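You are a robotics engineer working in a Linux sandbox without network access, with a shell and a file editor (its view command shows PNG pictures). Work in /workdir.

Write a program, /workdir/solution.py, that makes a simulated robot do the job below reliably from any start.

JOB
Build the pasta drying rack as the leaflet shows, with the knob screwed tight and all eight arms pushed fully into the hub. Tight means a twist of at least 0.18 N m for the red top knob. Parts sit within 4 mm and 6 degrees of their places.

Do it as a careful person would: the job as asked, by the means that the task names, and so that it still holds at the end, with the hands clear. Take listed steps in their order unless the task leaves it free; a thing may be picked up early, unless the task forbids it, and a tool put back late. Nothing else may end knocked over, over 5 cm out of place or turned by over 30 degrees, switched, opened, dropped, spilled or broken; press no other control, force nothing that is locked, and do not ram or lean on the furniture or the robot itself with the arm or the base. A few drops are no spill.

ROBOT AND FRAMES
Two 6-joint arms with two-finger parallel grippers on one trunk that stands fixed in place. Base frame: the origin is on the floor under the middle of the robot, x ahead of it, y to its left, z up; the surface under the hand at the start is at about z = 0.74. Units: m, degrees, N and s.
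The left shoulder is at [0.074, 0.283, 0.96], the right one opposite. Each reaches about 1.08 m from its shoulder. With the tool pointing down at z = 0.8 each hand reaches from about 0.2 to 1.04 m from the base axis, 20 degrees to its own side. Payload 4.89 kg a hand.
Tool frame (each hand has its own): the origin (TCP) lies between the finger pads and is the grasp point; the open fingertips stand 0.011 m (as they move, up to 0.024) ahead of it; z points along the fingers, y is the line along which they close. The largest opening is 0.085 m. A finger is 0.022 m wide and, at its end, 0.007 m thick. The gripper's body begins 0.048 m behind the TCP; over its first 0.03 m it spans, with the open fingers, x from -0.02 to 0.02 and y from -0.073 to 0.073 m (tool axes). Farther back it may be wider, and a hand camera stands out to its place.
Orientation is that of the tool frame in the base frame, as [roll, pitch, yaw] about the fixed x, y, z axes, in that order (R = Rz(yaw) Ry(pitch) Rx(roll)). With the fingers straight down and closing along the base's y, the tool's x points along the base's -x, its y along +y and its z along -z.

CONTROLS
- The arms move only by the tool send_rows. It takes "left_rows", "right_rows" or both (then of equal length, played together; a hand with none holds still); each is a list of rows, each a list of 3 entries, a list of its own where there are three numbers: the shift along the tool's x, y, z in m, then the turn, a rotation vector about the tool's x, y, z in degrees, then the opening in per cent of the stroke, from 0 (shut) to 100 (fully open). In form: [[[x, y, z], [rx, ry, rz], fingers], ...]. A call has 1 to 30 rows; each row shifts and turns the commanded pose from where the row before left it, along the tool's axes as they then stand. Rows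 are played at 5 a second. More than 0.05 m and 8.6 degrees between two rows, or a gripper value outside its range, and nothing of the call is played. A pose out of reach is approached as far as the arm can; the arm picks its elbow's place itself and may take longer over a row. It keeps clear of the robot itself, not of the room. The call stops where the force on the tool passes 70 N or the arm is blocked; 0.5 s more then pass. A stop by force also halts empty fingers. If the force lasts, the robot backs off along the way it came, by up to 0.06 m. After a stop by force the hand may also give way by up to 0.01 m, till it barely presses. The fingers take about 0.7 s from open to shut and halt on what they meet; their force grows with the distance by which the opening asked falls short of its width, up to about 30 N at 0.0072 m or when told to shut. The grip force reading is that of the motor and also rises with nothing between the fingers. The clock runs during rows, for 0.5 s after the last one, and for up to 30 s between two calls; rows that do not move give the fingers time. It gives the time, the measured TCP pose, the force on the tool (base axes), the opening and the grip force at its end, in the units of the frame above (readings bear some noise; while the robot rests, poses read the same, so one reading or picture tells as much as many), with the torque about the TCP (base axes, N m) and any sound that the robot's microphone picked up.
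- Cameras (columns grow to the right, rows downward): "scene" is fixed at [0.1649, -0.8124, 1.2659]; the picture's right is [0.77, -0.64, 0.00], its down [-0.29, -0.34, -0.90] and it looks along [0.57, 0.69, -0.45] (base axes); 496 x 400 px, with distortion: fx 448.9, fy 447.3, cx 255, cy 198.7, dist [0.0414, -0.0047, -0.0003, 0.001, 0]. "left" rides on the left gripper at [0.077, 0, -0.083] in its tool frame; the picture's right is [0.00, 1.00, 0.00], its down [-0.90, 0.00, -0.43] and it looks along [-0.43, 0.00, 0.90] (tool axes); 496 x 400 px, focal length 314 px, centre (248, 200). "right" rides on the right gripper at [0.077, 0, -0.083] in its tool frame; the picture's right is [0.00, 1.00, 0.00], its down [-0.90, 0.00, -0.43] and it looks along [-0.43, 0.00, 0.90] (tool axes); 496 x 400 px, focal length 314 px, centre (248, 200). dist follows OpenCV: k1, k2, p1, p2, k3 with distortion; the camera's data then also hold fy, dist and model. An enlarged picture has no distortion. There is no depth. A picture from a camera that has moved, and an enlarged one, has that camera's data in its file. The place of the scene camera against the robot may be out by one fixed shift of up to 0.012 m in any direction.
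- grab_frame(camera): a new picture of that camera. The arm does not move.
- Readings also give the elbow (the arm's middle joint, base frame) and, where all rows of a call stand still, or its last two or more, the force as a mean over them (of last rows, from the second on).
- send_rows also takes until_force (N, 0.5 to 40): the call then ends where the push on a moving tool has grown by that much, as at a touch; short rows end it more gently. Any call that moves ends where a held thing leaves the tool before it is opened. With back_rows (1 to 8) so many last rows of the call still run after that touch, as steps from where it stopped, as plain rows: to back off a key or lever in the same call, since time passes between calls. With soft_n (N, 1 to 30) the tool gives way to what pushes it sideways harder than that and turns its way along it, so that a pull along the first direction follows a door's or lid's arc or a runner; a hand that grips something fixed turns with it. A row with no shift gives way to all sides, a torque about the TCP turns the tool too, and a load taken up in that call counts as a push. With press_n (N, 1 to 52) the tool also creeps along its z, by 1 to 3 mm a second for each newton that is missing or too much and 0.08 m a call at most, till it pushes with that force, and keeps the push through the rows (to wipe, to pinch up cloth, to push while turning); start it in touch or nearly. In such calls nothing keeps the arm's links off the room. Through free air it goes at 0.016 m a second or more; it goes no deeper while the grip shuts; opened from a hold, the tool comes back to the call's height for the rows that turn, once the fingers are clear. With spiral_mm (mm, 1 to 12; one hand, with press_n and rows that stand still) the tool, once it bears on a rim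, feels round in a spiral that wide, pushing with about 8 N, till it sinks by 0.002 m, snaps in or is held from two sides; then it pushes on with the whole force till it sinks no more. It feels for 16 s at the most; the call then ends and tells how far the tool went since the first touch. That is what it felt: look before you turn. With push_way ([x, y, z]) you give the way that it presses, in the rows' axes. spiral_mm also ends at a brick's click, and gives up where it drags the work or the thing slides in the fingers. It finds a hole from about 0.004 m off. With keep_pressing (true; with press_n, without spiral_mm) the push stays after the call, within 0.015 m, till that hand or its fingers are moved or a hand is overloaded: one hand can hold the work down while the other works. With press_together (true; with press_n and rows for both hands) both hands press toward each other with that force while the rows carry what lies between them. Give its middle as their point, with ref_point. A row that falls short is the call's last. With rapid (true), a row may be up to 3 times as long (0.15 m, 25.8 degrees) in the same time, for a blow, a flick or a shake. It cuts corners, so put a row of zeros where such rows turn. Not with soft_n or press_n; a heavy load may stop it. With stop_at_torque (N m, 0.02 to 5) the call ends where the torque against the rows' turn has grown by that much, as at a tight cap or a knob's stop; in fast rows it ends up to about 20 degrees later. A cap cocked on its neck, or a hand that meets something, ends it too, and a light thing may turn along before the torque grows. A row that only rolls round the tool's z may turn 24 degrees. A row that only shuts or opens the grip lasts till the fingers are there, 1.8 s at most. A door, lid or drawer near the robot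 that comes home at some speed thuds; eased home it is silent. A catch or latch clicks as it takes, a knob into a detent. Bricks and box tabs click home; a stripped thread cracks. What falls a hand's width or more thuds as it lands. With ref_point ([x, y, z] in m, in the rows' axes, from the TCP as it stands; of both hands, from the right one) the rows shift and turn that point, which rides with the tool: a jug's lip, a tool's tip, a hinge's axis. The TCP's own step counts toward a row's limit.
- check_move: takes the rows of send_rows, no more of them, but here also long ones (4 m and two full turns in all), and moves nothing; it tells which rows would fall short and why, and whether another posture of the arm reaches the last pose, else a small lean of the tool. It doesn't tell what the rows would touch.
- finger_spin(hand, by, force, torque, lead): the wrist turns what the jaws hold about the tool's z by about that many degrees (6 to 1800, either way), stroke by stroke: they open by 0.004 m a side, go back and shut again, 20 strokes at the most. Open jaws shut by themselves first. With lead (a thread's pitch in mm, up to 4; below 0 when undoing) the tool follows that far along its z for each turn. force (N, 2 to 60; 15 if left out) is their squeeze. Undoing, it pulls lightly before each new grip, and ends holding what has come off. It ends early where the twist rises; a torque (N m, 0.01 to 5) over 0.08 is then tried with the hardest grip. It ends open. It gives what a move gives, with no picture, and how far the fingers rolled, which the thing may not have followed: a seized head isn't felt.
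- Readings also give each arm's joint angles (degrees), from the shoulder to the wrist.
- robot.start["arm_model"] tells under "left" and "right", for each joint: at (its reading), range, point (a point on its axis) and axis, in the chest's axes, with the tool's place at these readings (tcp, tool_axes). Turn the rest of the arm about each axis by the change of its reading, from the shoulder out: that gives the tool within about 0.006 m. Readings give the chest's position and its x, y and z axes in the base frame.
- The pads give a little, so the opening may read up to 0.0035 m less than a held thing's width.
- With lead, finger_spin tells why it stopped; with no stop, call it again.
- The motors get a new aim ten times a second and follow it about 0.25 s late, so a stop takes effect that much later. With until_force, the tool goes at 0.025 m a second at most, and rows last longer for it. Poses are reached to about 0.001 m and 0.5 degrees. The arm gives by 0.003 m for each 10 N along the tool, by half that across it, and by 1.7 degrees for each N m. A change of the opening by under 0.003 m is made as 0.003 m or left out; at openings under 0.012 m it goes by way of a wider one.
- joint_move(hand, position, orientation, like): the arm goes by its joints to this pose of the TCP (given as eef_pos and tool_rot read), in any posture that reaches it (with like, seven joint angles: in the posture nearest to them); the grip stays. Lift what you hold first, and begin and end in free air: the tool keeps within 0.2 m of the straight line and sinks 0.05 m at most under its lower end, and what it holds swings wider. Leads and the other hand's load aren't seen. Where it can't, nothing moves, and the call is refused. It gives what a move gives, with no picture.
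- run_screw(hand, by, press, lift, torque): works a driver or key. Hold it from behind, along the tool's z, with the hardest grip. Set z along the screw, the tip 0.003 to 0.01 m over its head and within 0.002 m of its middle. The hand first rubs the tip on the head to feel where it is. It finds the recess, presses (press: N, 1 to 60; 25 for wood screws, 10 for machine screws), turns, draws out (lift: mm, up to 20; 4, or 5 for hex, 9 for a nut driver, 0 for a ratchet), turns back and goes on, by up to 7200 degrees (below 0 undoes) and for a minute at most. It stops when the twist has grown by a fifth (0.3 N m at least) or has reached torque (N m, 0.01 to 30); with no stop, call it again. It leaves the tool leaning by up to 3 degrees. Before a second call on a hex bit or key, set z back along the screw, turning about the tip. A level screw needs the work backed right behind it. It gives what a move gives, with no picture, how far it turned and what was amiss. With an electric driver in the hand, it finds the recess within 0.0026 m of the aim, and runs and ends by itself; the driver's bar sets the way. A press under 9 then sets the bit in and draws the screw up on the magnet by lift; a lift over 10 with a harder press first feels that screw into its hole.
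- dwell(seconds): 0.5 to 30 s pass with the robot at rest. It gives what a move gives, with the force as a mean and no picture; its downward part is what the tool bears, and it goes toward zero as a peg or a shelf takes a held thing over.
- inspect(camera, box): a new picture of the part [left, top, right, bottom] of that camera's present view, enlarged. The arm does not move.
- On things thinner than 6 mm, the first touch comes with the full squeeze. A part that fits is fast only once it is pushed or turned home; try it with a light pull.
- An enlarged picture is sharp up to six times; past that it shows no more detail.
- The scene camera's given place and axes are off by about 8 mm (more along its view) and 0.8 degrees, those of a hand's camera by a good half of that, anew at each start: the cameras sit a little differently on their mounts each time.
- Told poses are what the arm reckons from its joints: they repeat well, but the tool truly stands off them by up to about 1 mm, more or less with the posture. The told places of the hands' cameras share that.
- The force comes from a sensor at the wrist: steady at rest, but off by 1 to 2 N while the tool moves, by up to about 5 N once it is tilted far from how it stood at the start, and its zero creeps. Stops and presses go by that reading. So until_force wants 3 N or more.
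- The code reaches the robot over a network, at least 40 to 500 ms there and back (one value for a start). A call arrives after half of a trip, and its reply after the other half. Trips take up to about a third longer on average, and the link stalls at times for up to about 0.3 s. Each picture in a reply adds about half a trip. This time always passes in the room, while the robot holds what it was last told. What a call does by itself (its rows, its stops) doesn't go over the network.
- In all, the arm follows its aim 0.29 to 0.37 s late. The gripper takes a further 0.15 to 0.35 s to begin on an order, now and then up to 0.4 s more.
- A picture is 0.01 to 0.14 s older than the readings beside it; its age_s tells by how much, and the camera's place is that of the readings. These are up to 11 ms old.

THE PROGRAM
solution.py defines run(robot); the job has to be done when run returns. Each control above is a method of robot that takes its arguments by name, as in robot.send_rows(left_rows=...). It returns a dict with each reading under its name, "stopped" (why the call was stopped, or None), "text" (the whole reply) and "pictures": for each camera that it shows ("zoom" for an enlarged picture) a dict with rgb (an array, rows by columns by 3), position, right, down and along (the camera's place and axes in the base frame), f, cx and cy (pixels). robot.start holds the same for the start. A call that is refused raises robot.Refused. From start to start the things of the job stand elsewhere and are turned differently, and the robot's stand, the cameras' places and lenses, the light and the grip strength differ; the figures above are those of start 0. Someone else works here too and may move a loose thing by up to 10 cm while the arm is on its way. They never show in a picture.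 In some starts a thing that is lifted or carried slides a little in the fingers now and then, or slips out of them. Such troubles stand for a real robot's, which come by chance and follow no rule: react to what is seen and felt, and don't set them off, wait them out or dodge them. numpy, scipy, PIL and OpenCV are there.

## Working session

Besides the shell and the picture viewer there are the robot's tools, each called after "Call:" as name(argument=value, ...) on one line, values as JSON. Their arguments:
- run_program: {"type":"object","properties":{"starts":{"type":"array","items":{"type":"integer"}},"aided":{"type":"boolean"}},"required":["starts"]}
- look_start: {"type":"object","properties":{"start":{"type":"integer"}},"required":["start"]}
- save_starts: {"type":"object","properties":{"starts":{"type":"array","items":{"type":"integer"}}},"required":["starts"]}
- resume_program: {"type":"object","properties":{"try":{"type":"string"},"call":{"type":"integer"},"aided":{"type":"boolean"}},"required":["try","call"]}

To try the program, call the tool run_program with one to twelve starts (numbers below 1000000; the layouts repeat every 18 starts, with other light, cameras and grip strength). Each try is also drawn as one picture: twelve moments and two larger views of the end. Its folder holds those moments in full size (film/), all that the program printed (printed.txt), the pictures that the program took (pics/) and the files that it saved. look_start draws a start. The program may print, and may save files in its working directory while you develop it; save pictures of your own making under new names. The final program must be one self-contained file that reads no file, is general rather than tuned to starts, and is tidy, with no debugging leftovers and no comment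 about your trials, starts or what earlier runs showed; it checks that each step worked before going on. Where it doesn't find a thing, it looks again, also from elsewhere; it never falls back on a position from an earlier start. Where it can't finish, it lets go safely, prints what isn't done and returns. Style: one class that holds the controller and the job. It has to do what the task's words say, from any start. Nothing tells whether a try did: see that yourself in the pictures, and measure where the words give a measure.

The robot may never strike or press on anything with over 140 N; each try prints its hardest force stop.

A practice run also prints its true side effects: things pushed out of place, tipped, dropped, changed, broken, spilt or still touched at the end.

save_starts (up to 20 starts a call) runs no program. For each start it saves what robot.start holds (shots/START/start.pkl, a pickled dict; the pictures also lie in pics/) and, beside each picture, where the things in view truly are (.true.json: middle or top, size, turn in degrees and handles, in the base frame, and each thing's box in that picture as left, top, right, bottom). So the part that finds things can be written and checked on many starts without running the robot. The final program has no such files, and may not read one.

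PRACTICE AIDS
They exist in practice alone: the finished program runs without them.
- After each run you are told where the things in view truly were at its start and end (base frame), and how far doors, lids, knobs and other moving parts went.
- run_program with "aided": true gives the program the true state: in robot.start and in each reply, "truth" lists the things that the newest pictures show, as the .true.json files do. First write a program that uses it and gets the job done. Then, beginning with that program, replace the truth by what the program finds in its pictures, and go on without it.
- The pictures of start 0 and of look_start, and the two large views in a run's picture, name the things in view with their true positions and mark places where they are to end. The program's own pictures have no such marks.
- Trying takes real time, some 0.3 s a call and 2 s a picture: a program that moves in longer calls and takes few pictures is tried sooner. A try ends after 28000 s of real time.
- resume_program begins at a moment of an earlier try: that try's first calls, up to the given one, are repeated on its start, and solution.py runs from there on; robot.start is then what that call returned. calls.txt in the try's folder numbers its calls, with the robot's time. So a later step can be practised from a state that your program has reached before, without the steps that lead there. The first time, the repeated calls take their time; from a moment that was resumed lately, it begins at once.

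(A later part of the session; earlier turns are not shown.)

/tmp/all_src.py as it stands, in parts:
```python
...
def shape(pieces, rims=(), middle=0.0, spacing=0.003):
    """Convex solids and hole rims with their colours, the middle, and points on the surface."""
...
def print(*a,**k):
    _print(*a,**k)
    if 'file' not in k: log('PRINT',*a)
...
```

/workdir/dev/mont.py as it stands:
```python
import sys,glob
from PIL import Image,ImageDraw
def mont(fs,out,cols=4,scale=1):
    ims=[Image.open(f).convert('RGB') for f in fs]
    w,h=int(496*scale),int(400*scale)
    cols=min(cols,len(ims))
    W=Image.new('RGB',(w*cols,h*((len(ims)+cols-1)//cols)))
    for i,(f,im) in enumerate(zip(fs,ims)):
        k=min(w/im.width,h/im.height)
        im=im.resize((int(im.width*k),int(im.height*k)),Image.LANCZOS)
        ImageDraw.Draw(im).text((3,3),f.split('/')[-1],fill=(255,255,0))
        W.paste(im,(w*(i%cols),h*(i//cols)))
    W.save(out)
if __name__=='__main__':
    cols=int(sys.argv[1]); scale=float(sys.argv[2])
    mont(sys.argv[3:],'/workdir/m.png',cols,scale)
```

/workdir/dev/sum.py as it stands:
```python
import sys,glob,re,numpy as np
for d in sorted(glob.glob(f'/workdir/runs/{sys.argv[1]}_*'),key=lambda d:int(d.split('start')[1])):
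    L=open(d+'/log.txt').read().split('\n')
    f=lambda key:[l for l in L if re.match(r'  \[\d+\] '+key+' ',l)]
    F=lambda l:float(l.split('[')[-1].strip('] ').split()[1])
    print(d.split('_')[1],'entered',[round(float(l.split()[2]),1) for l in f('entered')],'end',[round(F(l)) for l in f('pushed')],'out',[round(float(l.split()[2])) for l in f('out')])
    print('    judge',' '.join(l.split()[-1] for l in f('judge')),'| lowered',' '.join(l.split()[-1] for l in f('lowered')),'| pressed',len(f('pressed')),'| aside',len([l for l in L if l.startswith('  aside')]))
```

```bash
cd /workdir && python3 dev/sum.py 031; for s in 46 48 49 50 51; do echo == $s; awk '/done  push in arm 8/{f=1} f' runs/031_start$s/log.txt | grep -E "^  \[" | grep -E "rack|seated|judge" | head -18 | sed -E 's/^ +\[[0-9]+\] //; s/arm:0.00\/0 err\[[^]]*\]//; s/seated right ball://' | tr '\n' ';' | cut -c1-400; echo; done
```

```text
start46 entered [12.3, 13.8, 13.5, 13.6, 13.4, 14.0, 12.6, 13.9] end [20, 17, 19, 19, 18, 19, 21, 21] out [0, 0, 0, 0, 0, 1, 0, 0]
    judge -0.3 0.6 0.1 0.1 0.1 -0.3 0.1 -0.1 0.3 -0.2 0.4 -0.5 0.2 0.2 -1.3 -0.3 0.1 -0.0 0.1 1.2 0.3 -1.1 -0.2 -1.3 0.5 0.1 -0.8 -0.9 0.5 -0.1 -1.2 0.7 0.7 -0.7 -0.7 0.0 -1.5 0.4 0.6 -0.6 -0.6 -0.0 -1.3 -0.0 -0.9 -1.2 -0.2 -1.2 0.4 0.5 0.1 0.2 | lowered -0.7 25.1 0.9 0.2 0.2 0.1 | pressed 0 | aside 19
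start47 entered [14.1, 13.7, 14.0, 12.2, 15.8, 13.7, 13.4, 15.9, 15.9, 16.3, 15.3, 13.7, 13.4, 13.0, 16.3, 15.8, 16.3, 15.8, 15.9, 15.4] end [17, 17, 16, 20, 17, 20, 23, 25] out [0, 0, 1, 0, 0, 0, 13, 7]
    judge -0.3 0.4 -0.4 0.5 0.4 0.6 -0.3 0.3 -0.4 0.4 -0.2 7.4 6.0 | lowered -0.1 27.0 27.0 26.6 26.4 25.2 18.3 1.1 0.0 0.1 0.2 | pressed 2 | aside 4
start48 entered [14.2, 14.1, 12.7, 13.8, 12.4, 14.0, 13.4, 13.9, 13.3] end [18, 17, 20, 17, 19, 18, 18, 17, 18] out [13, 10, -1, -1, -1, -1, -1, 0, -1]
    judge 0.1 -0.4 -0.1 0.3 0.0 12.3 10.0 5.1 7.2 3.4 0.6 -0.1 0.7 0.0 0.7 0.0 0.8 -0.1 -1.3 -0.4 0.3 -0.9 -1.3 0.5 0.3 0.6 -1.3 -0.1 0.2 -1.0 -1.2 0.3 0.6 0.6 -1.0 -0.1 0.4 -0.5 -0.9 0.7 0.3 0.5 0.1 0.4 -0.7 -1.1 0.4 -0.5 0.3 1.2 -0.0 0.4 -0.5 -0.9 0.7 -0.2 0.4 0.5 -0.2 0.3 -0.7 -1.0 0.8 | lowered 11.9 0.1 25.0 21.2 3.6 1.3 0.7 0.5 0.8 | pressed 4 | aside 4
start49 entered [13.4, 13.9, 13.3, 13.8, 13.4, 13.5, 13.6, 12.5, 13.9] end [16, 14, 17, 17, 18, 21, 17, 20, 16] out [0, 0, 0, 0, 0, 12, 2, 0, 0]
    judge -0.1 0.2 -0.1 0.1 -0.1 -0.1 0.4 -0.0 0.3 -0.1 2.1 -0.2 -0.1 1.2 -0.4 0.8 0.1 -0.3 -0.4 0.5 0.3 1.7 1.2 0.5 0.6 -0.5 0.8 -0.1 1.2 0.1 0.2 -0.8 0.4 1.5 -0.1 1.0 0.4 0.4 -0.1 -0.4 0.7 1.5 1.1 0.7 1.0 0.3 0.1 -0.7 0.4 1.3 0.1 1.1 0.4 0.4 -0.2 0.7 1.5 1.0 | lowered -0.1 27.6 19.6 1.5 0.4 24.7 13.6 -0.2 0.6 | pressed 0 | aside 4
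start50 entered [13.3, 14.2, 13.1, 13.8, 13.6, 13.9, 13.0, 13.6] end [17, 18, 19, 18, 17, 18, 20, 20] out [0, 0, 0, 0, 0, 1, 0, 1]
    judge 0.0 0.2 0.0 0.1 0.2 0.3 0.5 -0.0 0.3 0.0 0.4 -0.1 0.3 0.7 -0.4 0.6 0.4 -0.1 -0.5 0.3 0.8 1.0 -0.1 0.9 0.6 -0.0 -0.1 0.7 0.5 0.9 -0.2 0.7 0.6 0.5 -0.3 0.4 1.8 0.9 0.1 0.6 0.7 0.1 -0.3 0.5 0.6 1.0 -0.0 0.8 0.7 0.1 -0.4 0.5 0.6 1.0 -0.3 0.8 1.1 0.7 0.2 0.8 | lowered 0.1 25.2 21.6 2.3 0.7 0.5 0.3 -0.2 | pressed 0 | aside 4
start51 entered [13.6, 14.1, 14.0, 13.8, 12.5, 13.7, 13.3, 13.8] end [20, 19, 19, 18, 20, 20, 20, 23] out [0, -1, 0, 0, 0, 0, 0, 0]
    judge 0.1 0.6 -0.1 0.1 -0.0 -0.1 0.1 0.5 0.5 -0.1 0.1 -0.2 0.4 0.5 1.0 1.7 -0.1 -0.6 -1.5 -0.5 0.8 0.6 1.4 0.9 -0.4 -1.6 -1.6 -0.2 1.3 -1.9 -0.5 0.5 1.0 1.7 -0.3 -1.0 0.6 -1.8 -0.4 0.5 1.1 1.8 -0.4 -1.4 0.5 -1.6 -0.3 0.5 1.0 1.7 -0.3 -1.8 0.7 -1.4 -0.3 0.6 1.0 1.6 -0.2 -1.4 | lowered -0.4 1.1 0.6 -0.2 0.3 | pressed 0 | aside 24
== 46
rack right rack:0.75/1496;0.78/23;judge   -1.1;0.88/17;0.76/37;judge   -0.2;0.73/30;judge   -1.3;0.66/29;judge   0.5;0.85/33;judge   0.1;0.69/16;0.55/20;judge   -0.8;rack right rack:0.62/1171;rack right rack:0.71/2388;0.74/50;

== 48
rack right rack:0.70/1475;0.60/20;judge   -1.3;0.81/26;judge   -0.4;0.88/17;0.84/37;judge   0.3;0.67/30;judge   -0.9;0.66/29;judge   -1.3;0.82/33;judge   0.5;0.73/15;rack right rack:0.58/1072;rack right rack:0.64/2367;0.95/39;

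== 49
rack right rack:0.82/1582;0.69/26;judge   1.2;0.60/20;judge   -0.4;0.83/24;judge   0.8;0.83/18;0.85/39;judge   0.1;0.62/32;judge   -0.3;0.77/30;judge   -0.4;0.76/34;judge   0.5;rack right rack:0.69/1253;rack right rack:0.72/2748;

== 50
rack right rack:0.84/1538;0.85/20;judge   0.7;0.70/20;judge   -0.4;0.87/31;judge   0.6;0.72/18;0.84/37;judge   0.4;0.84/31;judge   -0.1;0.83/29;judge   -0.5;0.73/33;judge   0.3;rack right rack:0.73/1062;rack right rack:0.76/2521;

== 51
rack right rack:0.76/1547;0.86/22;judge   0.5;0.70/20;judge   1.0;0.81/31;judge   1.7;0.72/18;0.81/37;judge   -0.1;0.61/31;judge   -0.6;0.76/29;judge   -1.5;0.79/33;judge   -0.5;rack right rack:0.62/1343;rack right rack:0.66/2810;
```

```bash
cd /workdir && awk '/done  tighten/{f=1} f' runs/031_start47/log.txt | grep -E "^  \[|PRINT|FREE|aside" | grep -vE "trim|confirm" | cut -c1-150 | sed -E 's/ +/ /g' | head -150
```

```text
 [222] done tighten the knob
 [225] measure right hub:1.00/257 err[-0.9 -0.6 -1.8]
 [231] measure left hub:0.94/213 err[-0.3 -0.3 -0.3]
 [240] held left arm:0.78/176 err[-0.8 -1. 0.4]
 [243] tip left arm:0.26/190 err[-1. -1. 0.] hole:0.59/54 -0.0 [-0. -0. -0.1] [-0.3 -0. 0.5]
 [247] entered 14.1 [-2.9 7.9 -0.8]
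 [248] pushed -1.8 [-4.1 17.3 0.6]
 [250] held left arm:0.81/157 err[-0.1 -0.8 -0.6]
 [250] out -0.1 [-3. 2.1 -2.5]
 [254] measure left hub:0.89/94 err[-0.6 -0.7 -0.3]
 [254] seated left ball:1.00/49
 [254] judge arm:0.00/0 err[-0.3 -0. -0.2] 0.6
 [254] done push in arm 1
 [261] measure left hub:0.90/213 err[-0.6 -0. 0.1]
 [270] held left arm:0.77/177 err[-1.2 -0.4 1.9]
 [273] tip left arm:0.27/191 err[-1.5 -1. -1.4] hole:0.45/56 -0.2 [ 0. -0.2 -2.8] [0.1 0. 0.1]
 [277] entered 13.7 [-2.5 5.8 0.3]
 [278] pushed -0.4 [-3.4 17.1 0.3]
 [280] held left arm:0.90/152 err[-0.2 -0.7 -1.6]
 [280] out -0.2 [-2.6 1.3 -2.2]
 [284] measure left hub:0.96/79 err[-0.3 -0.6 -0.3]
 [284] seated left ball:1.00/49
 [284] judge arm:0.00/0 err[-0.6 -0.9 -2. ] -0.3
 [284] done push in arm 2
 [291] measure left hub:0.92/198 err[-0.2 0.2 -0.6]
 [300] held left arm:0.78/180 err[-1. -0.5 1.5]
 [303] tip left arm:0.26/187 err[-1.6 -0.7 -0.7] hole:0.44/54 -0.0 [ 0. -0. -2.6] [-0.1 -0. 0.1]
 [307] entered 14.0 [-1.4 6.6 -0.2]
 [308] pushed -0.5 [-1.9 16.2 -1.7]
 [310] held left arm:0.81/156 err[-0.3 -0.4 -1.4]
 [310] out 0.6 [-0.5 3.3 -2.6]
 [314] measure left hub:0.97/78 err[-0.2 0.1 0.2]
 [314] seated left ball:1.00/49
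 [314] judge arm:0.00/0 err[-0.8 -0.6 -0.1] 0.3
 [314] done push in arm 3
 [321] measure left hub:0.92/193 err[-0.5 -0.2 -0.1]
 [330] held left arm:0.78/178 err[-0.6 -0.1 1.7]
 [333] tip left arm:0.35/190 err[-1.9 0.1 -2.1] hole:0.47/55 0.2 [ 0.9 0.3 -3.4] [0.2 0. 0.3]
 [337] entered 12.2 [-2.1 4.6 -0.8]
 [338] pushed 0.2 [-2.2 19.9 0.3]
 [340] held left arm:0.88/149 err[-0.6 -0.7 -2.2]
 [340] out -0.5 [ 0.4 2.6 -2. ]
 [344] measure left hub:0.90/78 err[-0.2 -0.2 -0.3]
 [344] seated left ball:1.00/49
 [344] judge arm:0.00/0 err[-0.2 -0.6 -2. ] -0.4
 [344] done push in arm 4
 [351] measure left hub:0.92/193 err[-0.8 -0.1 -0.2]
 [360] held left arm:0.78/175 err[-1. -0.7 1.6]
 [363] tip left arm:0.25/193 err[-1.1 0.1 -1.3] hole:0.46/57 -0.1 [-0. -0.1 -3. ] [-0.2 -0. 0.4]
 [367] entered 15.8 [-0.5 9.7 0. ]
 [369] held left arm:0.76/176 err[-0.6 -0.5 2. ]
 [372] tip left arm:0.25/197 err[-0.7 -0.5 -1.3] hole:0.52/56 -0.1 [ 0.1 -0.1 -3.1] [0.2 0. 0.2]
 [376] entered 13.7 [-2.9 6.9 0.2]
 [377] pushed -0.8 [-3.2 16.9 -0.6]
 [379] held left arm:0.80/153 err[-0.5 -0.5 -1.7]
 [379] out 0.2 [-2.7 2.9 -3.1]
 [383] measure left hub:0.91/78 err[-0.7 -0.3 -0.2]
 [383] seated left ball:1.00/50
 [383] judge arm:0.00/0 err[-0.1 0.1 -0.7] 0.4
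 [383] done push in arm 5
 [390] measure left hub:0.93/193 err[-0.7 -0.3 -0.2]
 [399] held left arm:0.77/178 err[-0.4 -0.4 2.4]
 [402] tip left arm:0.35/191 err[-1.3 -0.3 -2. ] hole:0.46/59 -0.1 [ 0.9 -0.1 -4.1] [-0.3 -0. 0.3]
 [406] entered 13.4 [-1.7 7. -0.7]
 [407] pushed 0.2 [-2.8 20.4 1.1]
 [409] held left arm:0.89/149 err[-0.6 -0.4 -2.8]
 [409] out -0.5 [-0.7 2.3 -2.8]
 [413] measure left hub:0.95/78 err[-0.4 -0.6 -0.1]
 [413] seated left ball:1.00/50
 [413] judge arm:0.00/0 err[-0. -0.8 -1.5] -0.2
 [413] done push in arm 6
 [420] measure left hub:0.92/189 err[ 0.2 0.1 -0.1]
 [429] held left arm:0.76/180 err[-0.9 0. 2.2]
 [432] tip left arm:0.21/208 err[-1.3 -0.9 4.7] hole:0.61/49 -0.1 [ 0. -0.1 2.2] [-0.1 -0. 0.5]
 [436] entered 15.9 [-1.4 9.8 -0.9]
 [438] held left arm:0.75/183 err[-1.1 0.1 2.2]
 [441] tip left arm:0.21/211 err[-0.9 -1. 4.8] hole:0.61/49 -0.4 [ 0.1 -0.4 1.7] [0.1 0. 0.3]
 [445] entered 15.9 [-1.2 10.2 -0.6]
 [447] held left arm:0.76/183 err[-1.2 -0.2 2.7]
 [450] tip left arm:0.25/192 err[-0.7 -0.7 -1.4] hole:0.61/62 -0.0 [ 0.1 -0. -4.3] [-0.3 -0. 0.4]
 [454] entered 16.3 [-1. 8.4 -0.6]
PRINT Setback: the arm does not go into the hub.
 FREE HANDS
 [473] rack right rack:0.61/1055
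 [477] rack right rack:0.67/2300
 [477] seated right ball:0.15/66
 [477] seated right ball:0.05/74
 [477] stock left tray:0.54/683 block:0.85/116 arm:0.99/163 arm:0.93/156
 [479] measure right hub:0.99/205 err[-0.9 -1.2 -1.7]
 [485] measure left hub:0.88/194 err[-0. -0.3 -0.3]
 [494] held left arm:0.80/191 err[-0.7 0.3 2.9]
 [497] tip left arm:0.24/190 err[-0.8 0.7 4.7] hole:0.62/50 0.8 [0. 0.8 2. ] [-0.1 -0. 1.1]
 [501] entered 15.3 [-1.2 8.2 -0.9]
 [503] held left arm:0.79/192 err[-0.7 0.2 2.6]
 [506] tip left arm:0.37/170 err[-0.9 0.6 -1.9] hole:0.46/65 0.7 [ 0.2 0.7 -4.5] [-0.4 -0. 1.1]
 [510] entered 13.7 [-1.8 5.5 -0.9]
PRINT Setback: stopped in row 9 (left hand): the held thing left the tool; the commanded pose is now the measured one.
 FREE HANDS
 [526] rack right rack:0.66/1012
 [530] rack right rack:0.70/2258
 [530] seated right ball:0.00/75
 [530] seated right ball:0.05/74
 [530] stock left tray:0.65/680 block:0.91/107 arm:0.95/145 arm:0.92/194
 aside arm [ 0.669 -0.051 0.756]
 [546] measure right hub:1.00/206 err[-0.6 -0.7 -1.9]
 [552] measure left hub:0.88/213 err[-0.2 -0.4 -0.2]
 [561] held left arm:0.72/166 err[ 0.2 -0.6 -0.7]
 [564] tip left arm:0.41/210 err[-1.4 -1.5 -0.3] hole:0.58/50 -0.3 [-0.1 -0.3 0.6] [-0.4 0. -0.1]
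 [568] entered 13.4 [-0.9 5.7 -1.3]
 [569] pushed 4.5 [-0.9 22.9 -1.9]
 [571] held left arm:0.77/168 err[-0.6 -0.5 -2. ]
 [571] out 12.8 [-1.8 2.8 -4.9]
 [573] held left arm:0.79/172 err[-1.2 -0.2 -2.4]
 [576] tip left arm:0.37/201 err[-1.8 -1.4 1.4] hole:0.54/50 -0.4 [ 1.3 -0.4 3.1] [-0. 0. 1.8]
 [580] entered 13.0 [-1.9 4.4 -1. ]
 [581] pushed 4.3 [-1.9 24.9 -0.6]
 [583] held left arm:0.82/162 err[-1.4 -0.5 -0.8]
 [583] out 6.6 [-1.4 2.2 -5.5]
 [587] measure left hub:0.85/87 err[-0.5 -0.2 0.3]
 [587] seated left ball:1.00/51
 [587] judge arm:0.00/0 err[ 0.1 0.2 -1.1] 7.4
 [589] pressed 7.4 [-0.3 30.6 1. ]
 [593] measure left hub:0.83/87 err[-0.5 -0.8 0.3]
 [593] seated left ball:1.00/50
 [593] judge arm:0.00/0 err[-0.5 -0.8 -0.8] 6.0
 [595] pressed 6.1 [ 0.5 22.4 3.9]
 [599] measure left hub:0.12/88 err[-0. 13.1 0.4]
PRINT Setback: the hub is not where it should be.
 FREE HANDS
 [611] rack right rack:0.49/1083
 [615] rack right rack:0.56/2333
 [615] seated right ball:0.18/79
 [615] seated right ball:0.47/74
 [615] stock left tray:0.69/698 block:0.83/115 arm:0.97/169
 [633] stock left tray:0.49/1276 block:0.91/305 arm:0.97/316
 [635] measure right hub:1.00/206 err[-0. -0.6 -2. ]
 [641] measure left hub:0.81/217 err[-0.5 -0.2 -0.2]
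 [651] held left arm:0.82/172 err[-0.3 -0.1 -3. ]
PRINT Setback: stopped in row 1 (right hand): the held thing left the tool; the commanded pose is now the measured one.
 FREE HANDS
 [672] rack right rack:0.53/1229
 [676] rack right rack:0.53/2477
 [676] seated right ball:0.09/53
 [676] seated right ball:0.27/78
 [676] stock left tray:0.64/653 block:0.89/109 arm:0.91/153
 [694] stock left tray:0.61/1177 block:0.93/329 arm:0.92/303
 [696] measure right hub:1.00/206 err[-0.1 -0.8 -1.9]
 [702] measure left hub:0.80/214 err[-0.8 0.4 -0.2]
 [711] held left arm:0.80/188 err[-0.6 -0.1 0.5]
 [715] tip left arm:0.28/186 err[-1.4 -0.5 0. ] hole:0.72/25 0.5 [ 0. 0.5 -0.2] [-0.1 -0. 1.4]
```

```bash
cd /workdir && python3 dev/mont.py 3 0.5 runs/031_start47/v{243,432,450,497,506,564}_*tip.jpg && echo ok
```

```text
ok
```

View /workdir/m.png

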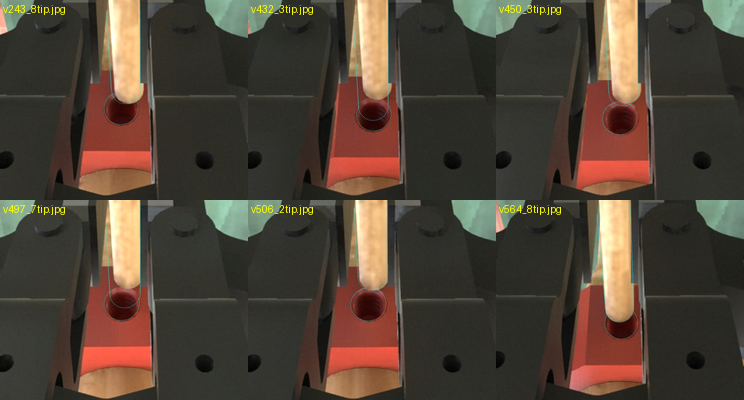

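```bash
cd /workdir && python3 - <<'E'
import cv2,numpy as np,glob
ims=[cv2.imread(glob.glob(f'runs/031_start47/v{n}_*tip.jpg')[0]) for n in (432,450,564)]
print(ims[0].shape)
h,w=ims[0].shape[:2]
cv2.imwrite('m.png',np.hstack([cv2.resize(i[:h*3//4,w//3:w*2//3+20],None,fx=1.0,fy=1.0) for i in ims]))
E
```

```text
(800, 992, 3)
```

View /workdir/m.png

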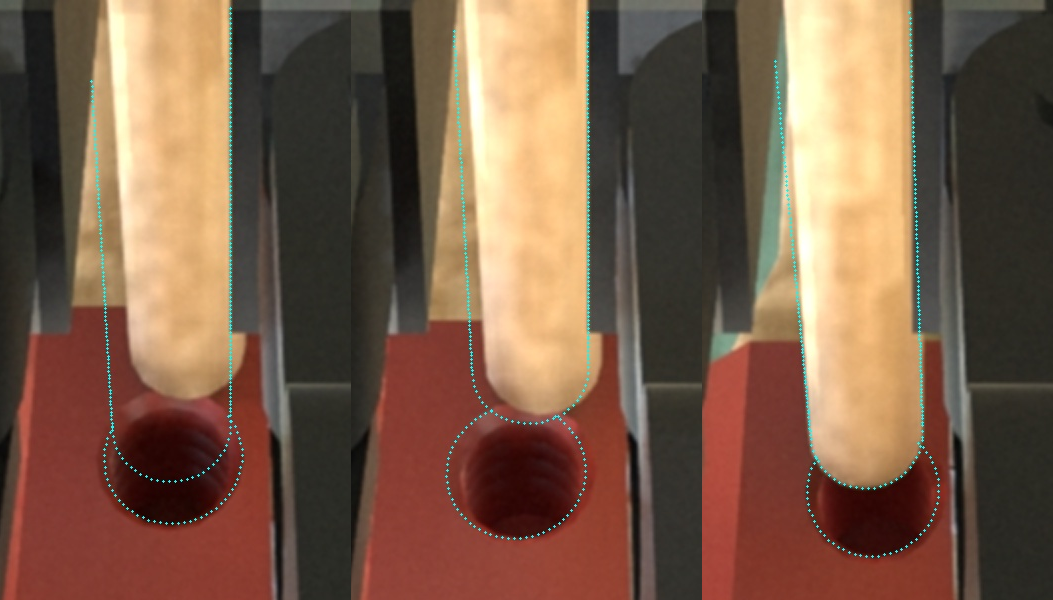

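```bash
cd /workdir && f(){ awk -v a=$2 -v b=$3 'match($0,/\[[0-9]+\]/){n=substr($0,RSTART+1,RLENGTH-2)+0} n>=a&&n<=b' runs/031_start$1/log.txt | grep -vE "look |CHECKP" | sed -E 's/ +/ /g; s/t=[0-9.]+ //' | cut -c1-${4:-130}; }; grep -nE "\] (out|pressed) " runs/031_start48/log.txt runs/031_start49/log.txt | sed -E 's/.*start//; s/ +/ /g' | cut -c1-70 | awk '$4>1.5'; declare -f f > /tmp/f.sh
```

```text
48/log.txt:411: [288] out 12.7 [ 1.2 2.1 -1.9]
48/log.txt:431: [300] out 9.5 [-0.1 2.5 -2.6]
48/log.txt:441: [306] pressed 12.3 [-1.1 23.4 -0.1]
48/log.txt:451: [312] pressed 10.0 [-0.7 19. 1.2]
48/log.txt:497: [339] pressed 7.3 [-1.5 24.1 0. ]
48/log.txt:507: [345] pressed 3.6 [-0.6 22.9 1.3]
49/log.txt:630: [428] out 12.4 [ 0.9 4.5 -1.2]
49/log.txt:650: [440] out 2.0 [-0.8 2.8 -2.5]
```

```bash
cd /workdir && . /tmp/f.sh; f 48 276 350 110| grep -v trim | grep -vE "^ \[[0-9]+\] [LR][0-9]+ .*o=8[0-9]"; echo; f 49 416 441 110 | grep -vE "trim"
```

```text
 [276] L12 [ 701 21 1003] F [-1 -1 0] o=10.0 
 [277] held left arm:0.80/186 err[ 0.2 -1. -0.7]
 [278] L3 [701 -5 998] F [-1 0 0] o=10.0 
 [279] L4 [702 -15 998] F [0 3 0] o=10.0 
 [280] L1 [702 -16 998] F [-1 7 1] o=10.0 
 [281] tip left arm:0.32/213 err[ 0.5 0.4 -0.5] hole:0.44/55 1.0 [-0.1 1. 0.3] [ 0. 0. -0.]
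 [282] L3 [702 -5 998] F [-1 -1 0] o=10.0 
 [283] L1 [ 700 -9 1002] F [-1 -1 0] o=10.0 
 [284] L1 [ 701 -10 1002] F [-1 0 0] o=10.0 
 [285] L5 [ 700 -18 1002] F [0 7 1] o=10.0 
 [285] entered 14.2 [-0.3 7. 1.1]
 [286] L12 [ 701 -36 1000] F [-1 18 0] o=9.6 
 [286] pushed -0.2 [-1. 17.6 -0.5]
 [287] L3 [ 700 -32 1000] F [ 1 2 -2] o=9.6 
 [288] held left arm:0.81/218 err[-0.6 -0.1 -0.3]
 [288] out 12.7 [ 1.2 2.1 -1.9]
 [289] L10 [ 702 21 1002] F [ 0 -1 -1] o=9.6 
 [290] held left arm:0.78/214 err[-0.2 0.1 0. ]
 [291] L4 [702 -20 996] F [-1 -1 0] o=9.6 
 [292] L4 [702 -29 997] F [-1 5 1] o=9.6 
 [293] tip left arm:0.42/195 err[0.1 0.1 0. ] hole:0.42/65 0.5 [-0.4 0.5 -0.5] [-0.1 -0. 1.4]
 [294] L2 [702 -21 996] F [-1 -2 0] o=9.6 
 [295] L1 [ 701 -23 1003] F [-1 -1 0] o=9.6 
 [296] L1 [ 701 -25 1004] F [0 0 0] o=9.6 
 [297] L5 [ 702 -32 1004] F [-1 7 1] o=9.6 
 [297] entered 14.1 [-1.4 7. 1.1]
 [298] L12 [ 702 -50 1003] F [ 0 17 1] o=10.0 
 [298] pushed 0.1 [ 0.4 17.1 0.9]
 [299] L3 [ 702 -46 1002] F [ 0 2 -3] o=10.0 
 [300] held left arm:0.81/209 err[-0.2 -0.7 -0.4]
 [300] out 9.5 [-0.1 2.5 -2.6]
 [301] L1 [ 701 -47 1003] F [-1 -1 0] o=23.7 
 [302] L1 [ 701 -41 1042] F [-1 0 -1] o=23.7 
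 [304] measure left hub:0.95/85 err[-0.3 -0.7 -0.9]
 [304] seated left ball:0.92/36
 [304] judge arm:0.00/0 err[-0.8 1.5 0.8] 12.3
 [305] L4 [699 76 990] F [ 0 -2 0] o=4.8 
 [306] L24 [701 37 989] F [-1 23 0] o=0.0 
 [306] pressed 12.3 [-1.1 23.4 -0.1]
 [307] L4 [699 44 989] F [-1 2 1] o=0.0 
 [308] L4 [699 76 988] F [-1 -1 0] o=30.0 
 [310] measure left hub:0.99/79 err[-1.1 -0. -0.8]
 [310] seated left ball:0.75/51
 [310] judge arm:0.00/0 err[-1.4 0.9 1.7] 10.0
 [311] L4 [698 66 988] F [-1 -2 0] o=4.4 
 [312] L26 [699 21 989] F [-1 19 1] o=0.0 
 [312] pressed 10.0 [-0.7 19. 1.2]
 [313] L6 [697 35 989] F [ 0 -2 0] o=4.0 stopped in row 6 (left hand): the held thing left the tool; the comma
PRINT Setback: stopped in row 6 (left hand): the held thing left the tool; the commanded pose is now the measu
 FREE HANDS
 [314] R1 [ 704 -126 1007] F [1 0 1] o=78.4 
 [315] R2 [ 703 -152 1072] F [ 0 -1 0] o=78.4 
 [316] R13 [ 421 -460 1100] F [1 0 1] o=78.4 
 [325] rack right rack:0.83/598
 [329] rack right rack:0.81/1100
 [329] seated right ball:0.00/69
 [329] seated right ball:0.14/44
 [329] seated right ball:0.00/54
 [329] seated right ball:0.00/51
 [329] seated right ball:0.00/58
 [329] seated right ball:0.06/31
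 [329] seated right ball:0.00/29
 [329] seated right ball:0.79/70
 [329] judge arm:0.00/0 err[-0.3 -1.5 -1. ] 5.1
 [329] stock left tray:0.48/569 block:0.94/164 arm:0.91/173 arm:0.93/104 arm:0.90/167 arm:0.96/164 arm:0.91/25
 [331] measure right hub:0.79/259 err[ 0.6 0.6 -1.3]
 [334] R1 [ 706 -155 1007] F [0 0 2] o=58.0 
 [335] R8 [ 706 -155 1007] F [0 0 1] o=58.0 
 [337] measure left hub:0.99/87 err[-0.9 -0.4 -1.1]
 [337] seated left ball:1.00/51
 [337] judge arm:0.00/0 err[-1.6 -0.2 -0.5] 7.2
 [338] L4 [697 42 988] F [ 0 -1 0] o=4.4 
 [339] L22 [701 9 989] F [-2 24 0] o=0.0 
 [339] pressed 7.3 [-1.5 24.1 0. ]
 [340] L4 [699 16 989] F [0 0 0] o=0.0 
 [341] L3 [698 43 989] F [-1 -1 0] o=30.0 
 [343] measure left hub:0.95/95 err[-0.8 -0.1 -0.5]
 [343] seated left ball:1.00/50
 [343] judge arm:0.00/0 err[-0.9 0.3 -0.7] 3.4
 [344] L4 [697 39 987] F [ 0 -1 -1] o=4.0 
 [345] L23 [702 1 989] F [-1 23 1] o=0.0 
 [345] pressed 3.6 [-0.6 22.9 1.3]
 [346] L6 [699 14 988] F [ 0 -1 0] o=4.0 stopped in row 6 (left hand): the held thing left the tool; the comma
PRINT Setback: stopped in row 6 (left hand): the held thing left the tool; the commanded pose is now the measu
 FREE HANDS
 [347] R1 [ 706 -156 1007] F [ 1 -1 2] o=78.0 
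 [348] R2 [ 705 -182 1072] F [1 0 1] o=78.0 
 [349] R13 [ 419 -460 1100] F [1 0 1] o=78.0 

 [416] L3 [871 274 820] F [1 1 0] o=10.0 
 [417] L22 [ 705 60 1002] F [0 0 0] o=10.0 
 [418] held left arm:0.82/214 err[-0.1 0.2 -0.8]
 [419] L3 [706 35 996] F [0 0 0] o=10.0 
 [420] L4 [706 26 997] F [0 7 1] o=10.0 
 [421] tip left arm:0.41/216 err[-0.4 0.3 0.3] hole:0.56/59 0.2 [0.3 0.2 0.5] [-0.3 -0. 0.4]
 [422] L2 [705 34 997] F [0 0 0] o=10.0 
 [423] L1 [ 706 33 1001] F [0 0 0] o=10.0 
 [424] L1 [ 707 30 1003] F [0 1 0] o=10.0 
 [425] L5 [ 707 24 1001] F [0 6 1] o=10.0 
 [425] entered 13.5 [0.2 6.1 0.9]
 [426] L11 [ 708 6 1002] F [-1 21 0] o=10.0 
 [426] pushed 1.9 [-0.8 20.6 0.4]
 [427] L3 [ 707 11 1001] F [ 1 4 -1] o=10.0 
 [428] held left arm:0.80/232 err[ 0.3 -0.3 0.3]
 [428] out 12.4 [ 0.9 4.5 -1.2]
 [429] L9 [ 704 59 1002] F [0 0 0] o=10.0 
 [430] held left arm:0.84/224 err[-0. 0.4 -0.3]
 [431] L4 [705 22 997] F [0 0 0] o=10.0 
 [432] L4 [706 14 998] F [0 9 2] o=10.0 
 [433] tip left arm:0.44/210 err[-0.6 -0.1 -0.9] hole:0.52/64 -0.3 [ 0.3 -0.3 -0.5] [0.2 0. 1.3]
 [434] L2 [705 22 997] F [0 0 0] o=10.0 
 [435] L1 [ 706 20 1004] F [0 1 0] o=10.0 
 [436] L1 [ 708 20 1004] F [0 0 0] o=10.0 
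 [437] L5 [ 708 13 1004] F [-1 6 2] o=10.0 
 [437] entered 13.6 [-1. 6. 1.7]
 [438] L11 [ 708 -6 1003] F [-2 17 0] o=9.6 
 [438] pushed -1.4 [-2. 16.6 0.5]
 [439] L3 [ 708 -2 1002] F [-1 3 -2] o=9.6 
 [440] held left arm:0.82/191 err[ 0.1 0.6 -1.2]
 [440] out 2.0 [-0.8 2.8 -2.5]
 [441] L1 [ 708 -2 1003] F [0 0 0] o=23.6 
```

```bash
cd /workdir && for s in 48 50; do grep -B9 -m1 "hub is not between" runs/031_start$s/log.txt | grep -v "look " | sed -E 's/ +/ /g' | cut -c1-170; echo; done; grep -B3 -A6 "post is not where" runs/031_start51/log.txt | grep -vE "look |o=85" | sed -E 's/ +/ /g' | cut -c1-200;  grep -B6 "arm is not between" runs/031_start51/log.txt | grep -v "look " | sed -E 's/ +/ /g' | cut -c1-170;  grep -B3 "arm is not where" runs/031_start49/log.txt | grep -v "look " | sed -E 's/ +/ /g' | cut -c1-170; grep -B3 "knob lies" runs/031_start46/log.txt | grep -v "look " | sed -E 's/ +/ /g' | cut -c1-170
```

```text
 site [ 0.703 -0.119 0.739] table 0.739397129759779 {'lower foot': 0, 'upper foot': 0, 'post': 0, 'hub': 0, 'collar': 0, 'knob': 0, 'arm': 0}
 aside hub [ 0.658 -0.138 0.753]
 [27] t=63.4 R16 [ 419 -460 1100] F [1 0 0] o=85.2 
 [28] t=68.2 L20 [ 657 -138 877] F [0 0 0] o=82.4 
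 [29] confirm left hub:0.90/374 err[-0.4 0.5 0.4]
 [30] t=69.7 L2 [ 656 -137 808] F [ 0 -1 1] o=82.4 
 [31] t=72.1 L1 [ 657 -138 780] F [0 0 2] o=82.4 {'until_force': 6} stopped in row 1 (left hand): the force on the tool changed by as much as was asked; the commanded pos
 [32] t=73.5 L3 [ 656 -137 879] F [0 0 0] o=82.4 
PRINT Setback: the hub is not between the fingers.

CHECKPOINT 125 call 125 t 235.5
 [126] t=240.2 L16 [ 419 360 1099] F [0 0 0] o=85.3 
 [127] t=244.7 R19 [ 842 -231 873] F [-1 1 0] o=82.9 
 [128] t=245.6 R1 [ 842 -232 878] F [-1 1 0] o=82.9 
 [129] confirm right hub:0.95/373 err[-0.6 1.1 -1.1]
 [130] t=246.9 R2 [ 841 -231 808] F [0 0 1] o=82.9 
 [131] t=249.2 R1 [ 842 -230 779] F [0 0 2] o=82.9 {'until_force': 6} stopped in row 1 (right hand): the force on the tool changed by as much as was asked; the commanded 
 [132] t=250.5 R3 [ 841 -231 877] F [-1 0 0] o=82.9 
PRINT Setback: the hub is not between the fingers.

 [113] t=231.5 R16 [ 620 -404 864] F [ 1 2 -3] o=48.2 
 [114] confirm right post:0.01/273 err[-12.4 -60.4 -1.2]
PRINT Setback: the post is not where it was.
 FREE HANDS
 [115] t=235.7 R14 [ 419 -458 1100] F [0 0 0] o=48.2 
--
 [159] t=360.8 R5 [ 637 -379 866] F [ 2 2 -3] o=48.2 
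 [160] confirm right post:0.01/258 err[21.8 1.2 -1.2]
PRINT Setback: the post is not where it was.
 FREE HANDS
 [161] t=364.9 R14 [ 419 -459 1101] F [ 0 -1 0] o=48.2 
 [397] t=1253.3 L12 [606 295 883] F [0 0 0] o=34.6 
 [398] confirm left arm:1.00/253 err[ 1.1 -0.4 -2. ]
 [399] t=1255.1 L2 [608 297 816] F [0 0 1] o=34.6 
 [400] t=1257.6 L1 [615 296 783] F [1 0 2] o=34.6 {'until_force': 6} stopped in row 1 (left hand): the force on the tool changed by as much as was asked; the commanded po
 [401] t=1259.1 L3 [594 298 884] F [0 0 0] o=34.6 
PRINT Setback: the arm is not between the fingers.
 [384] t=931.9 L11 [883 336 876] F [0 0 1] o=34.4 
 [385] confirm left arm:0.41/239 err[ 5.1 28.5 -3.7]
PRINT Setback: the arm is not where it was.
 [65] t=136.8 R9 [ 636 -420 879] F [0 0 0] o=56.3 
 [66] confirm right knob:0.94/170 err[ 1.3 0.9 -3.4]
PRINT Setback: the knob lies otherwise than it seemed from afar.
```

```bash
cd /workdir && for s in 46 51; do echo == $s; grep -E "^  aside|\] done|PRINT|site" runs/031_start$s/log.txt | sed -E 's/ +/ /g; s/Setback: //; s/stopped in row.*left the tool.*/DROP/; s/done (fit the|push in|lay down the) //' | cut -c1-60 | head -48 | tr '\n' ';'; echo; done
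```

```text
== 46
 site [ 0.658 -0.23 0.739] table 0.7389184989818748 {'lower ; aside post [ 0.824 -0.372 0.755]; aside upper foot [ 0.645 -0.095 0.755]; aside hub [ 0.853 -0.198 0.752]; aside knob [ 0.636 -0.419 0.754];PRINT the knob lies otherwise than it seemed from afar.; aside arm [0.784 0.511 0.748]; aside collar [ 0.769 -0.126 0.745]; [106] lower foot; [127] upper foot; [150] post; [172] hub;PRINT DROP; aside arm [0.727 0.265 0.739]; [218] collar; aside arm [0.727 0.265 0.739]; [240] knob; aside arm [0.727 0.265 0.739]; [258] done tighten the knob; aside arm [0.727 0.265 0.739]; [290] arm 1; aside arm [0.727 0.265 0.739]; [320] arm 2; aside arm [0.727 0.265 0.739]; [350] arm 3; aside arm [0.727 0.265 0.739];PRINT DROP;PRINT DROP; aside arm [0.729 0.264 0.737]; [447] arm 4; aside arm [0.729 0.264 0.737]; [477] arm 5; aside arm [0.729 0.264 0.737]; [507] arm 6; aside arm [0.729 0.264 0.737]; [537] arm 7; aside arm [0.729 0.264 0.737]; aside arm [0.729 0.264 0.737];PRINT no arm can be taken.;PRINT not all the arms are home.; [607] arm 8;PRINT not all the arms are home.;PRINT not all the arms are home.;PRINT not all the arms are home.;PRINT not all the arms are home.;PRINT no arm is to be seen.;PRINT no arm is to be seen.;PRINT Not done: push in arm 8, look the rack over.;
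== 51
 site [ 0.628 -0.137 0.739] table 0.7394073321733993 {'lower; aside post [ 0.69 -0.209 0.756]; aside upper foot [ 0.549 -0.061 0.754]; aside arm [0.743 0.061 0.75 ]; aside collar [ 0.769 -0.086 0.746]; [90] lower foot; [111] upper foot;PRINT the post is not where it was.; aside post [ 0.644 -0.386 0.755]; aside arm [0.629 0.229 0.748];PRINT the post is not where it was.; aside arm [0.629 0.229 0.748]; aside arm [0.626 0.263 0.752]; [213] post; aside arm [0.629 0.229 0.748]; aside arm [0.626 0.263 0.752]; [235] hub; aside arm [0.629 0.229 0.748]; aside arm [0.626 0.263 0.752]; [257] collar; aside arm [0.629 0.229 0.748]; aside arm [0.626 0.263 0.752]; [279] knob; aside arm [0.629 0.229 0.748]; aside arm [0.626 0.263 0.752]; [297] done tighten the knob; aside arm [0.629 0.229 0.748]; aside arm [0.626 0.263 0.752]; [329] arm 1; aside arm [0.629 0.229 0.748]; aside arm [0.626 0.263 0.752]; [359] arm 2; aside arm [0.629 0.229 0.748]; aside arm [0.626 0.263 0.752]; [389] arm 3; aside arm [0.629 0.229 0.748]; aside arm [0.626 0.263 0.752];PRINT the arm is not between the fingers.; [448] arm 4; [478] arm 5; [508] arm 6; [538] arm 7; [568] arm 8;PRINT not all the arms are home.;PRINT not all the arms are home.;PRINT not all the arms are home.;PRINT not all the arms are home.;PRINT not all the arms are home.;
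```

```bash
cd /workdir && grep -A22 -m1 "hub is not between" runs/031_start48/log.txt | grep -E "aside|confirm|stock" | cut -c1-200; grep -A32 -m1 "hub is not between" runs/031_start50/log.txt | grep -E "aside|confirm|until" | cut -c1-120; ls runs/031_start51 | grep -E "^v(0[3-9]|1[0-9]|39|40|41)" | tr '\n' ' '; echo; ls runs/031_start46 | grep -E "^v(06|1[7-9]|57|58)" | tr '\n' ' '; . /tmp/f.sh; f 51 27 42 120
```

```text
  [41] stock left tray:0.55/426 post:0.97/175 lower foot:0.94/323 upper foot:0.90/211 hub:0.90/177 block:0.85/124 knob:0.77/79 arm:0.99/193 arm:1.00/136 arm:0.99/134 arm:1.00/103 arm:0.97/123 arm:0.96
  aside hub [ 0.593 -0.165  0.753]
  [43] confirm right hub:0.95/374 err[-0.4  0.  -1.2]
  [46] confirm right hub:0.88/443 err[-0.   0.3 -1.6]
  aside arm [0.898 0.328 0.747]
  [150] confirm left arm:1.00/249 err[-0.7 -0.3  1.1]
    [152] t=291.5 L1 [896 338 765] F [0 0 0] o=33.5 {'until_force': 6} 
  [153] confirm left arm:0.90/272 err[-0.4 -0.1  0.7]
v031_3confirm.jpg v041_4confirm.jpg v044_5confirm.jpg v054_6confirm.jpg v057_7confirm.jpg v066_8confirm.jpg v069_9confirm.jpg v078_0confirm.jpg v081_1confirm.jpg v090_2confirm.jpg v092_4confirm.jpg v095_5confirm.jpg v103_6measure.jpg v103_7measure.jpg v103_8measure.jpg v111_3measure.jpg v111_4measure.jpg v114_7confirm.jpg v124_8rack.jpg v128_0seated.jpg v128_1stock.jpg v128_9rack.jpg v146_2stock.jpg v148_3confirm.jpg v151_4confirm.jpg v160_5confirm.jpg v170_6rack.jpg v174_7rack.jpg v174_8seated.jpg v174_9stock.jpg v192_0stock.jpg v194_1confirm.jpg v197_2confirm.jpg v396_3measure.jpg v398_4confirm.jpg v413_5rack.jpg v417_0seated.jpg v417_1seated.jpg v417_2stock.jpg v417_6rack.jpg v417_7seated.jpg v417_8seated.jpg v417_9seated.jpg v419_3measure.jpg 
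v066_8confirm.jpg v069_9confirm.jpg v172_3measure.jpg v172_4measure.jpg v175_7confirm.jpg v178_8confirm.jpg v193_9rack.jpg v197_0rack.jpg v197_1seated.jpg v197_2stock.jpg v199_3confirm.jpg v571_4rack.jpg v571_5seated.jpg v571_7seated.jpg v571_8stock.jpg v573_9measure.jpg v584_0measure.jpg v586_1confirm.jpg v589_2confirm.jpg  [27] R12 [ 709 -216 878] F [0 0 0] o=48.2 
 [28] confirm right post:0.94/252 err[ 0.7 -0.7 -1. ]
 [29] R2 [ 709 -215 808] F [0 0 0] o=48.2 
 [30] R1 [ 708 -215 768] F [ 0 -1 0] o=48.2 {'until_force': 6} 
 [31] confirm right post:1.00/267 err[ 0.8 -0.9 -1.9]
 [32] R1 [ 708 -215 768] F [ 0 -1 0] o=24.8 
 [33] R3 [ 708 -215 823] F [0 0 0] o=24.8 
 [34] R9 [ 631 -465 824] F [0 0 0] o=24.8 
 [35] R1 [ 631 -465 794] F [ 0 0 -1] o=24.8 
 [36] R9 [ 631 -466 769] F [ 0 0 -1] o=24.8 {'until_force': 4} 
 [37] R1 [ 631 -466 769] F [0 0 0] o=34.6 
 [38] R2 [ 631 -466 839] F [0 0 0] o=34.6 
 aside upper foot [ 0.549 -0.061 0.754]
 [39] R13 [ 420 -460 1100] F [0 0 0] o=34.6 
 [40] L17 [569 -91 880] F [-1 0 1] o=60.5 
 [41] confirm left upper foot:0.96/302 err[-0.2 0.4 2.6]
 [42] L2 [569 -90 812] F [-1 0 1] o=60.5 
```

```bash
cd /workdir && python3 dev/mont.py 3 0.45 runs/031_start46/v{197_2stock,066_8confirm}.jpg runs/031_start51/v{114_7confirm,160_5confirm,398_4confirm,174_9stock}.jpg; grep -E "stock" runs/031_start46/log.txt runs/031_start51/log.txt | sed -E 's/.*start//; s/ +/ /g' | cut -c1-260 | head -12
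```

```text
46/log.txt: [26] stock left tray:0.63/396 post:0.97/210 lower foot:0.91/330 upper foot:0.80/322 hub:0.86/85 block:0.46/107 knob:0.71/51 arm:1.00/146 arm:0.93/186 arm:0.93/111 arm:0.99/85 arm:1.00/134 arm:0.96/128 arm:0.96/120 arm:0.95/129 collar:0.85/84
46/log.txt:CHECKPOINT stock call 26 t 56.8
46/log.txt: [197] stock left tray:0.48/474 block:0.89/190 knob:0.79/73 arm:0.94/249 arm:0.94/275 arm:0.93/185 arm:0.90/179 arm:0.91/164 arm:0.86/173 arm:0.85/164 arm:0.64/76 collar:0.84/81
46/log.txt: [383] stock left tray:0.46/474 block:0.42/174 arm:1.00/304 arm:0.97/165 arm:0.96/169 arm:0.96/149 arm:0.92/163
46/log.txt: [416] stock left tray:0.45/469 block:0.36/185 arm:0.96/308 arm:0.92/165 arm:0.88/169 arm:0.89/161 arm:0.62/62
46/log.txt: [553] stock left tray:0.64/474 block:0.40/166
46/log.txt: [571] stock left tray:0.61/470 block:0.93/165 arm:0.90/139
46/log.txt: [628] stock left tray:0.66/473 block:0.42/168
46/log.txt: [646] stock left tray:0.67/469
46/log.txt: [664] stock left tray:0.53/479
46/log.txt: [682] stock left tray:0.64/472 block:0.43/168
46/log.txt: [700] stock left tray:0.55/893 block:0.88/470
```

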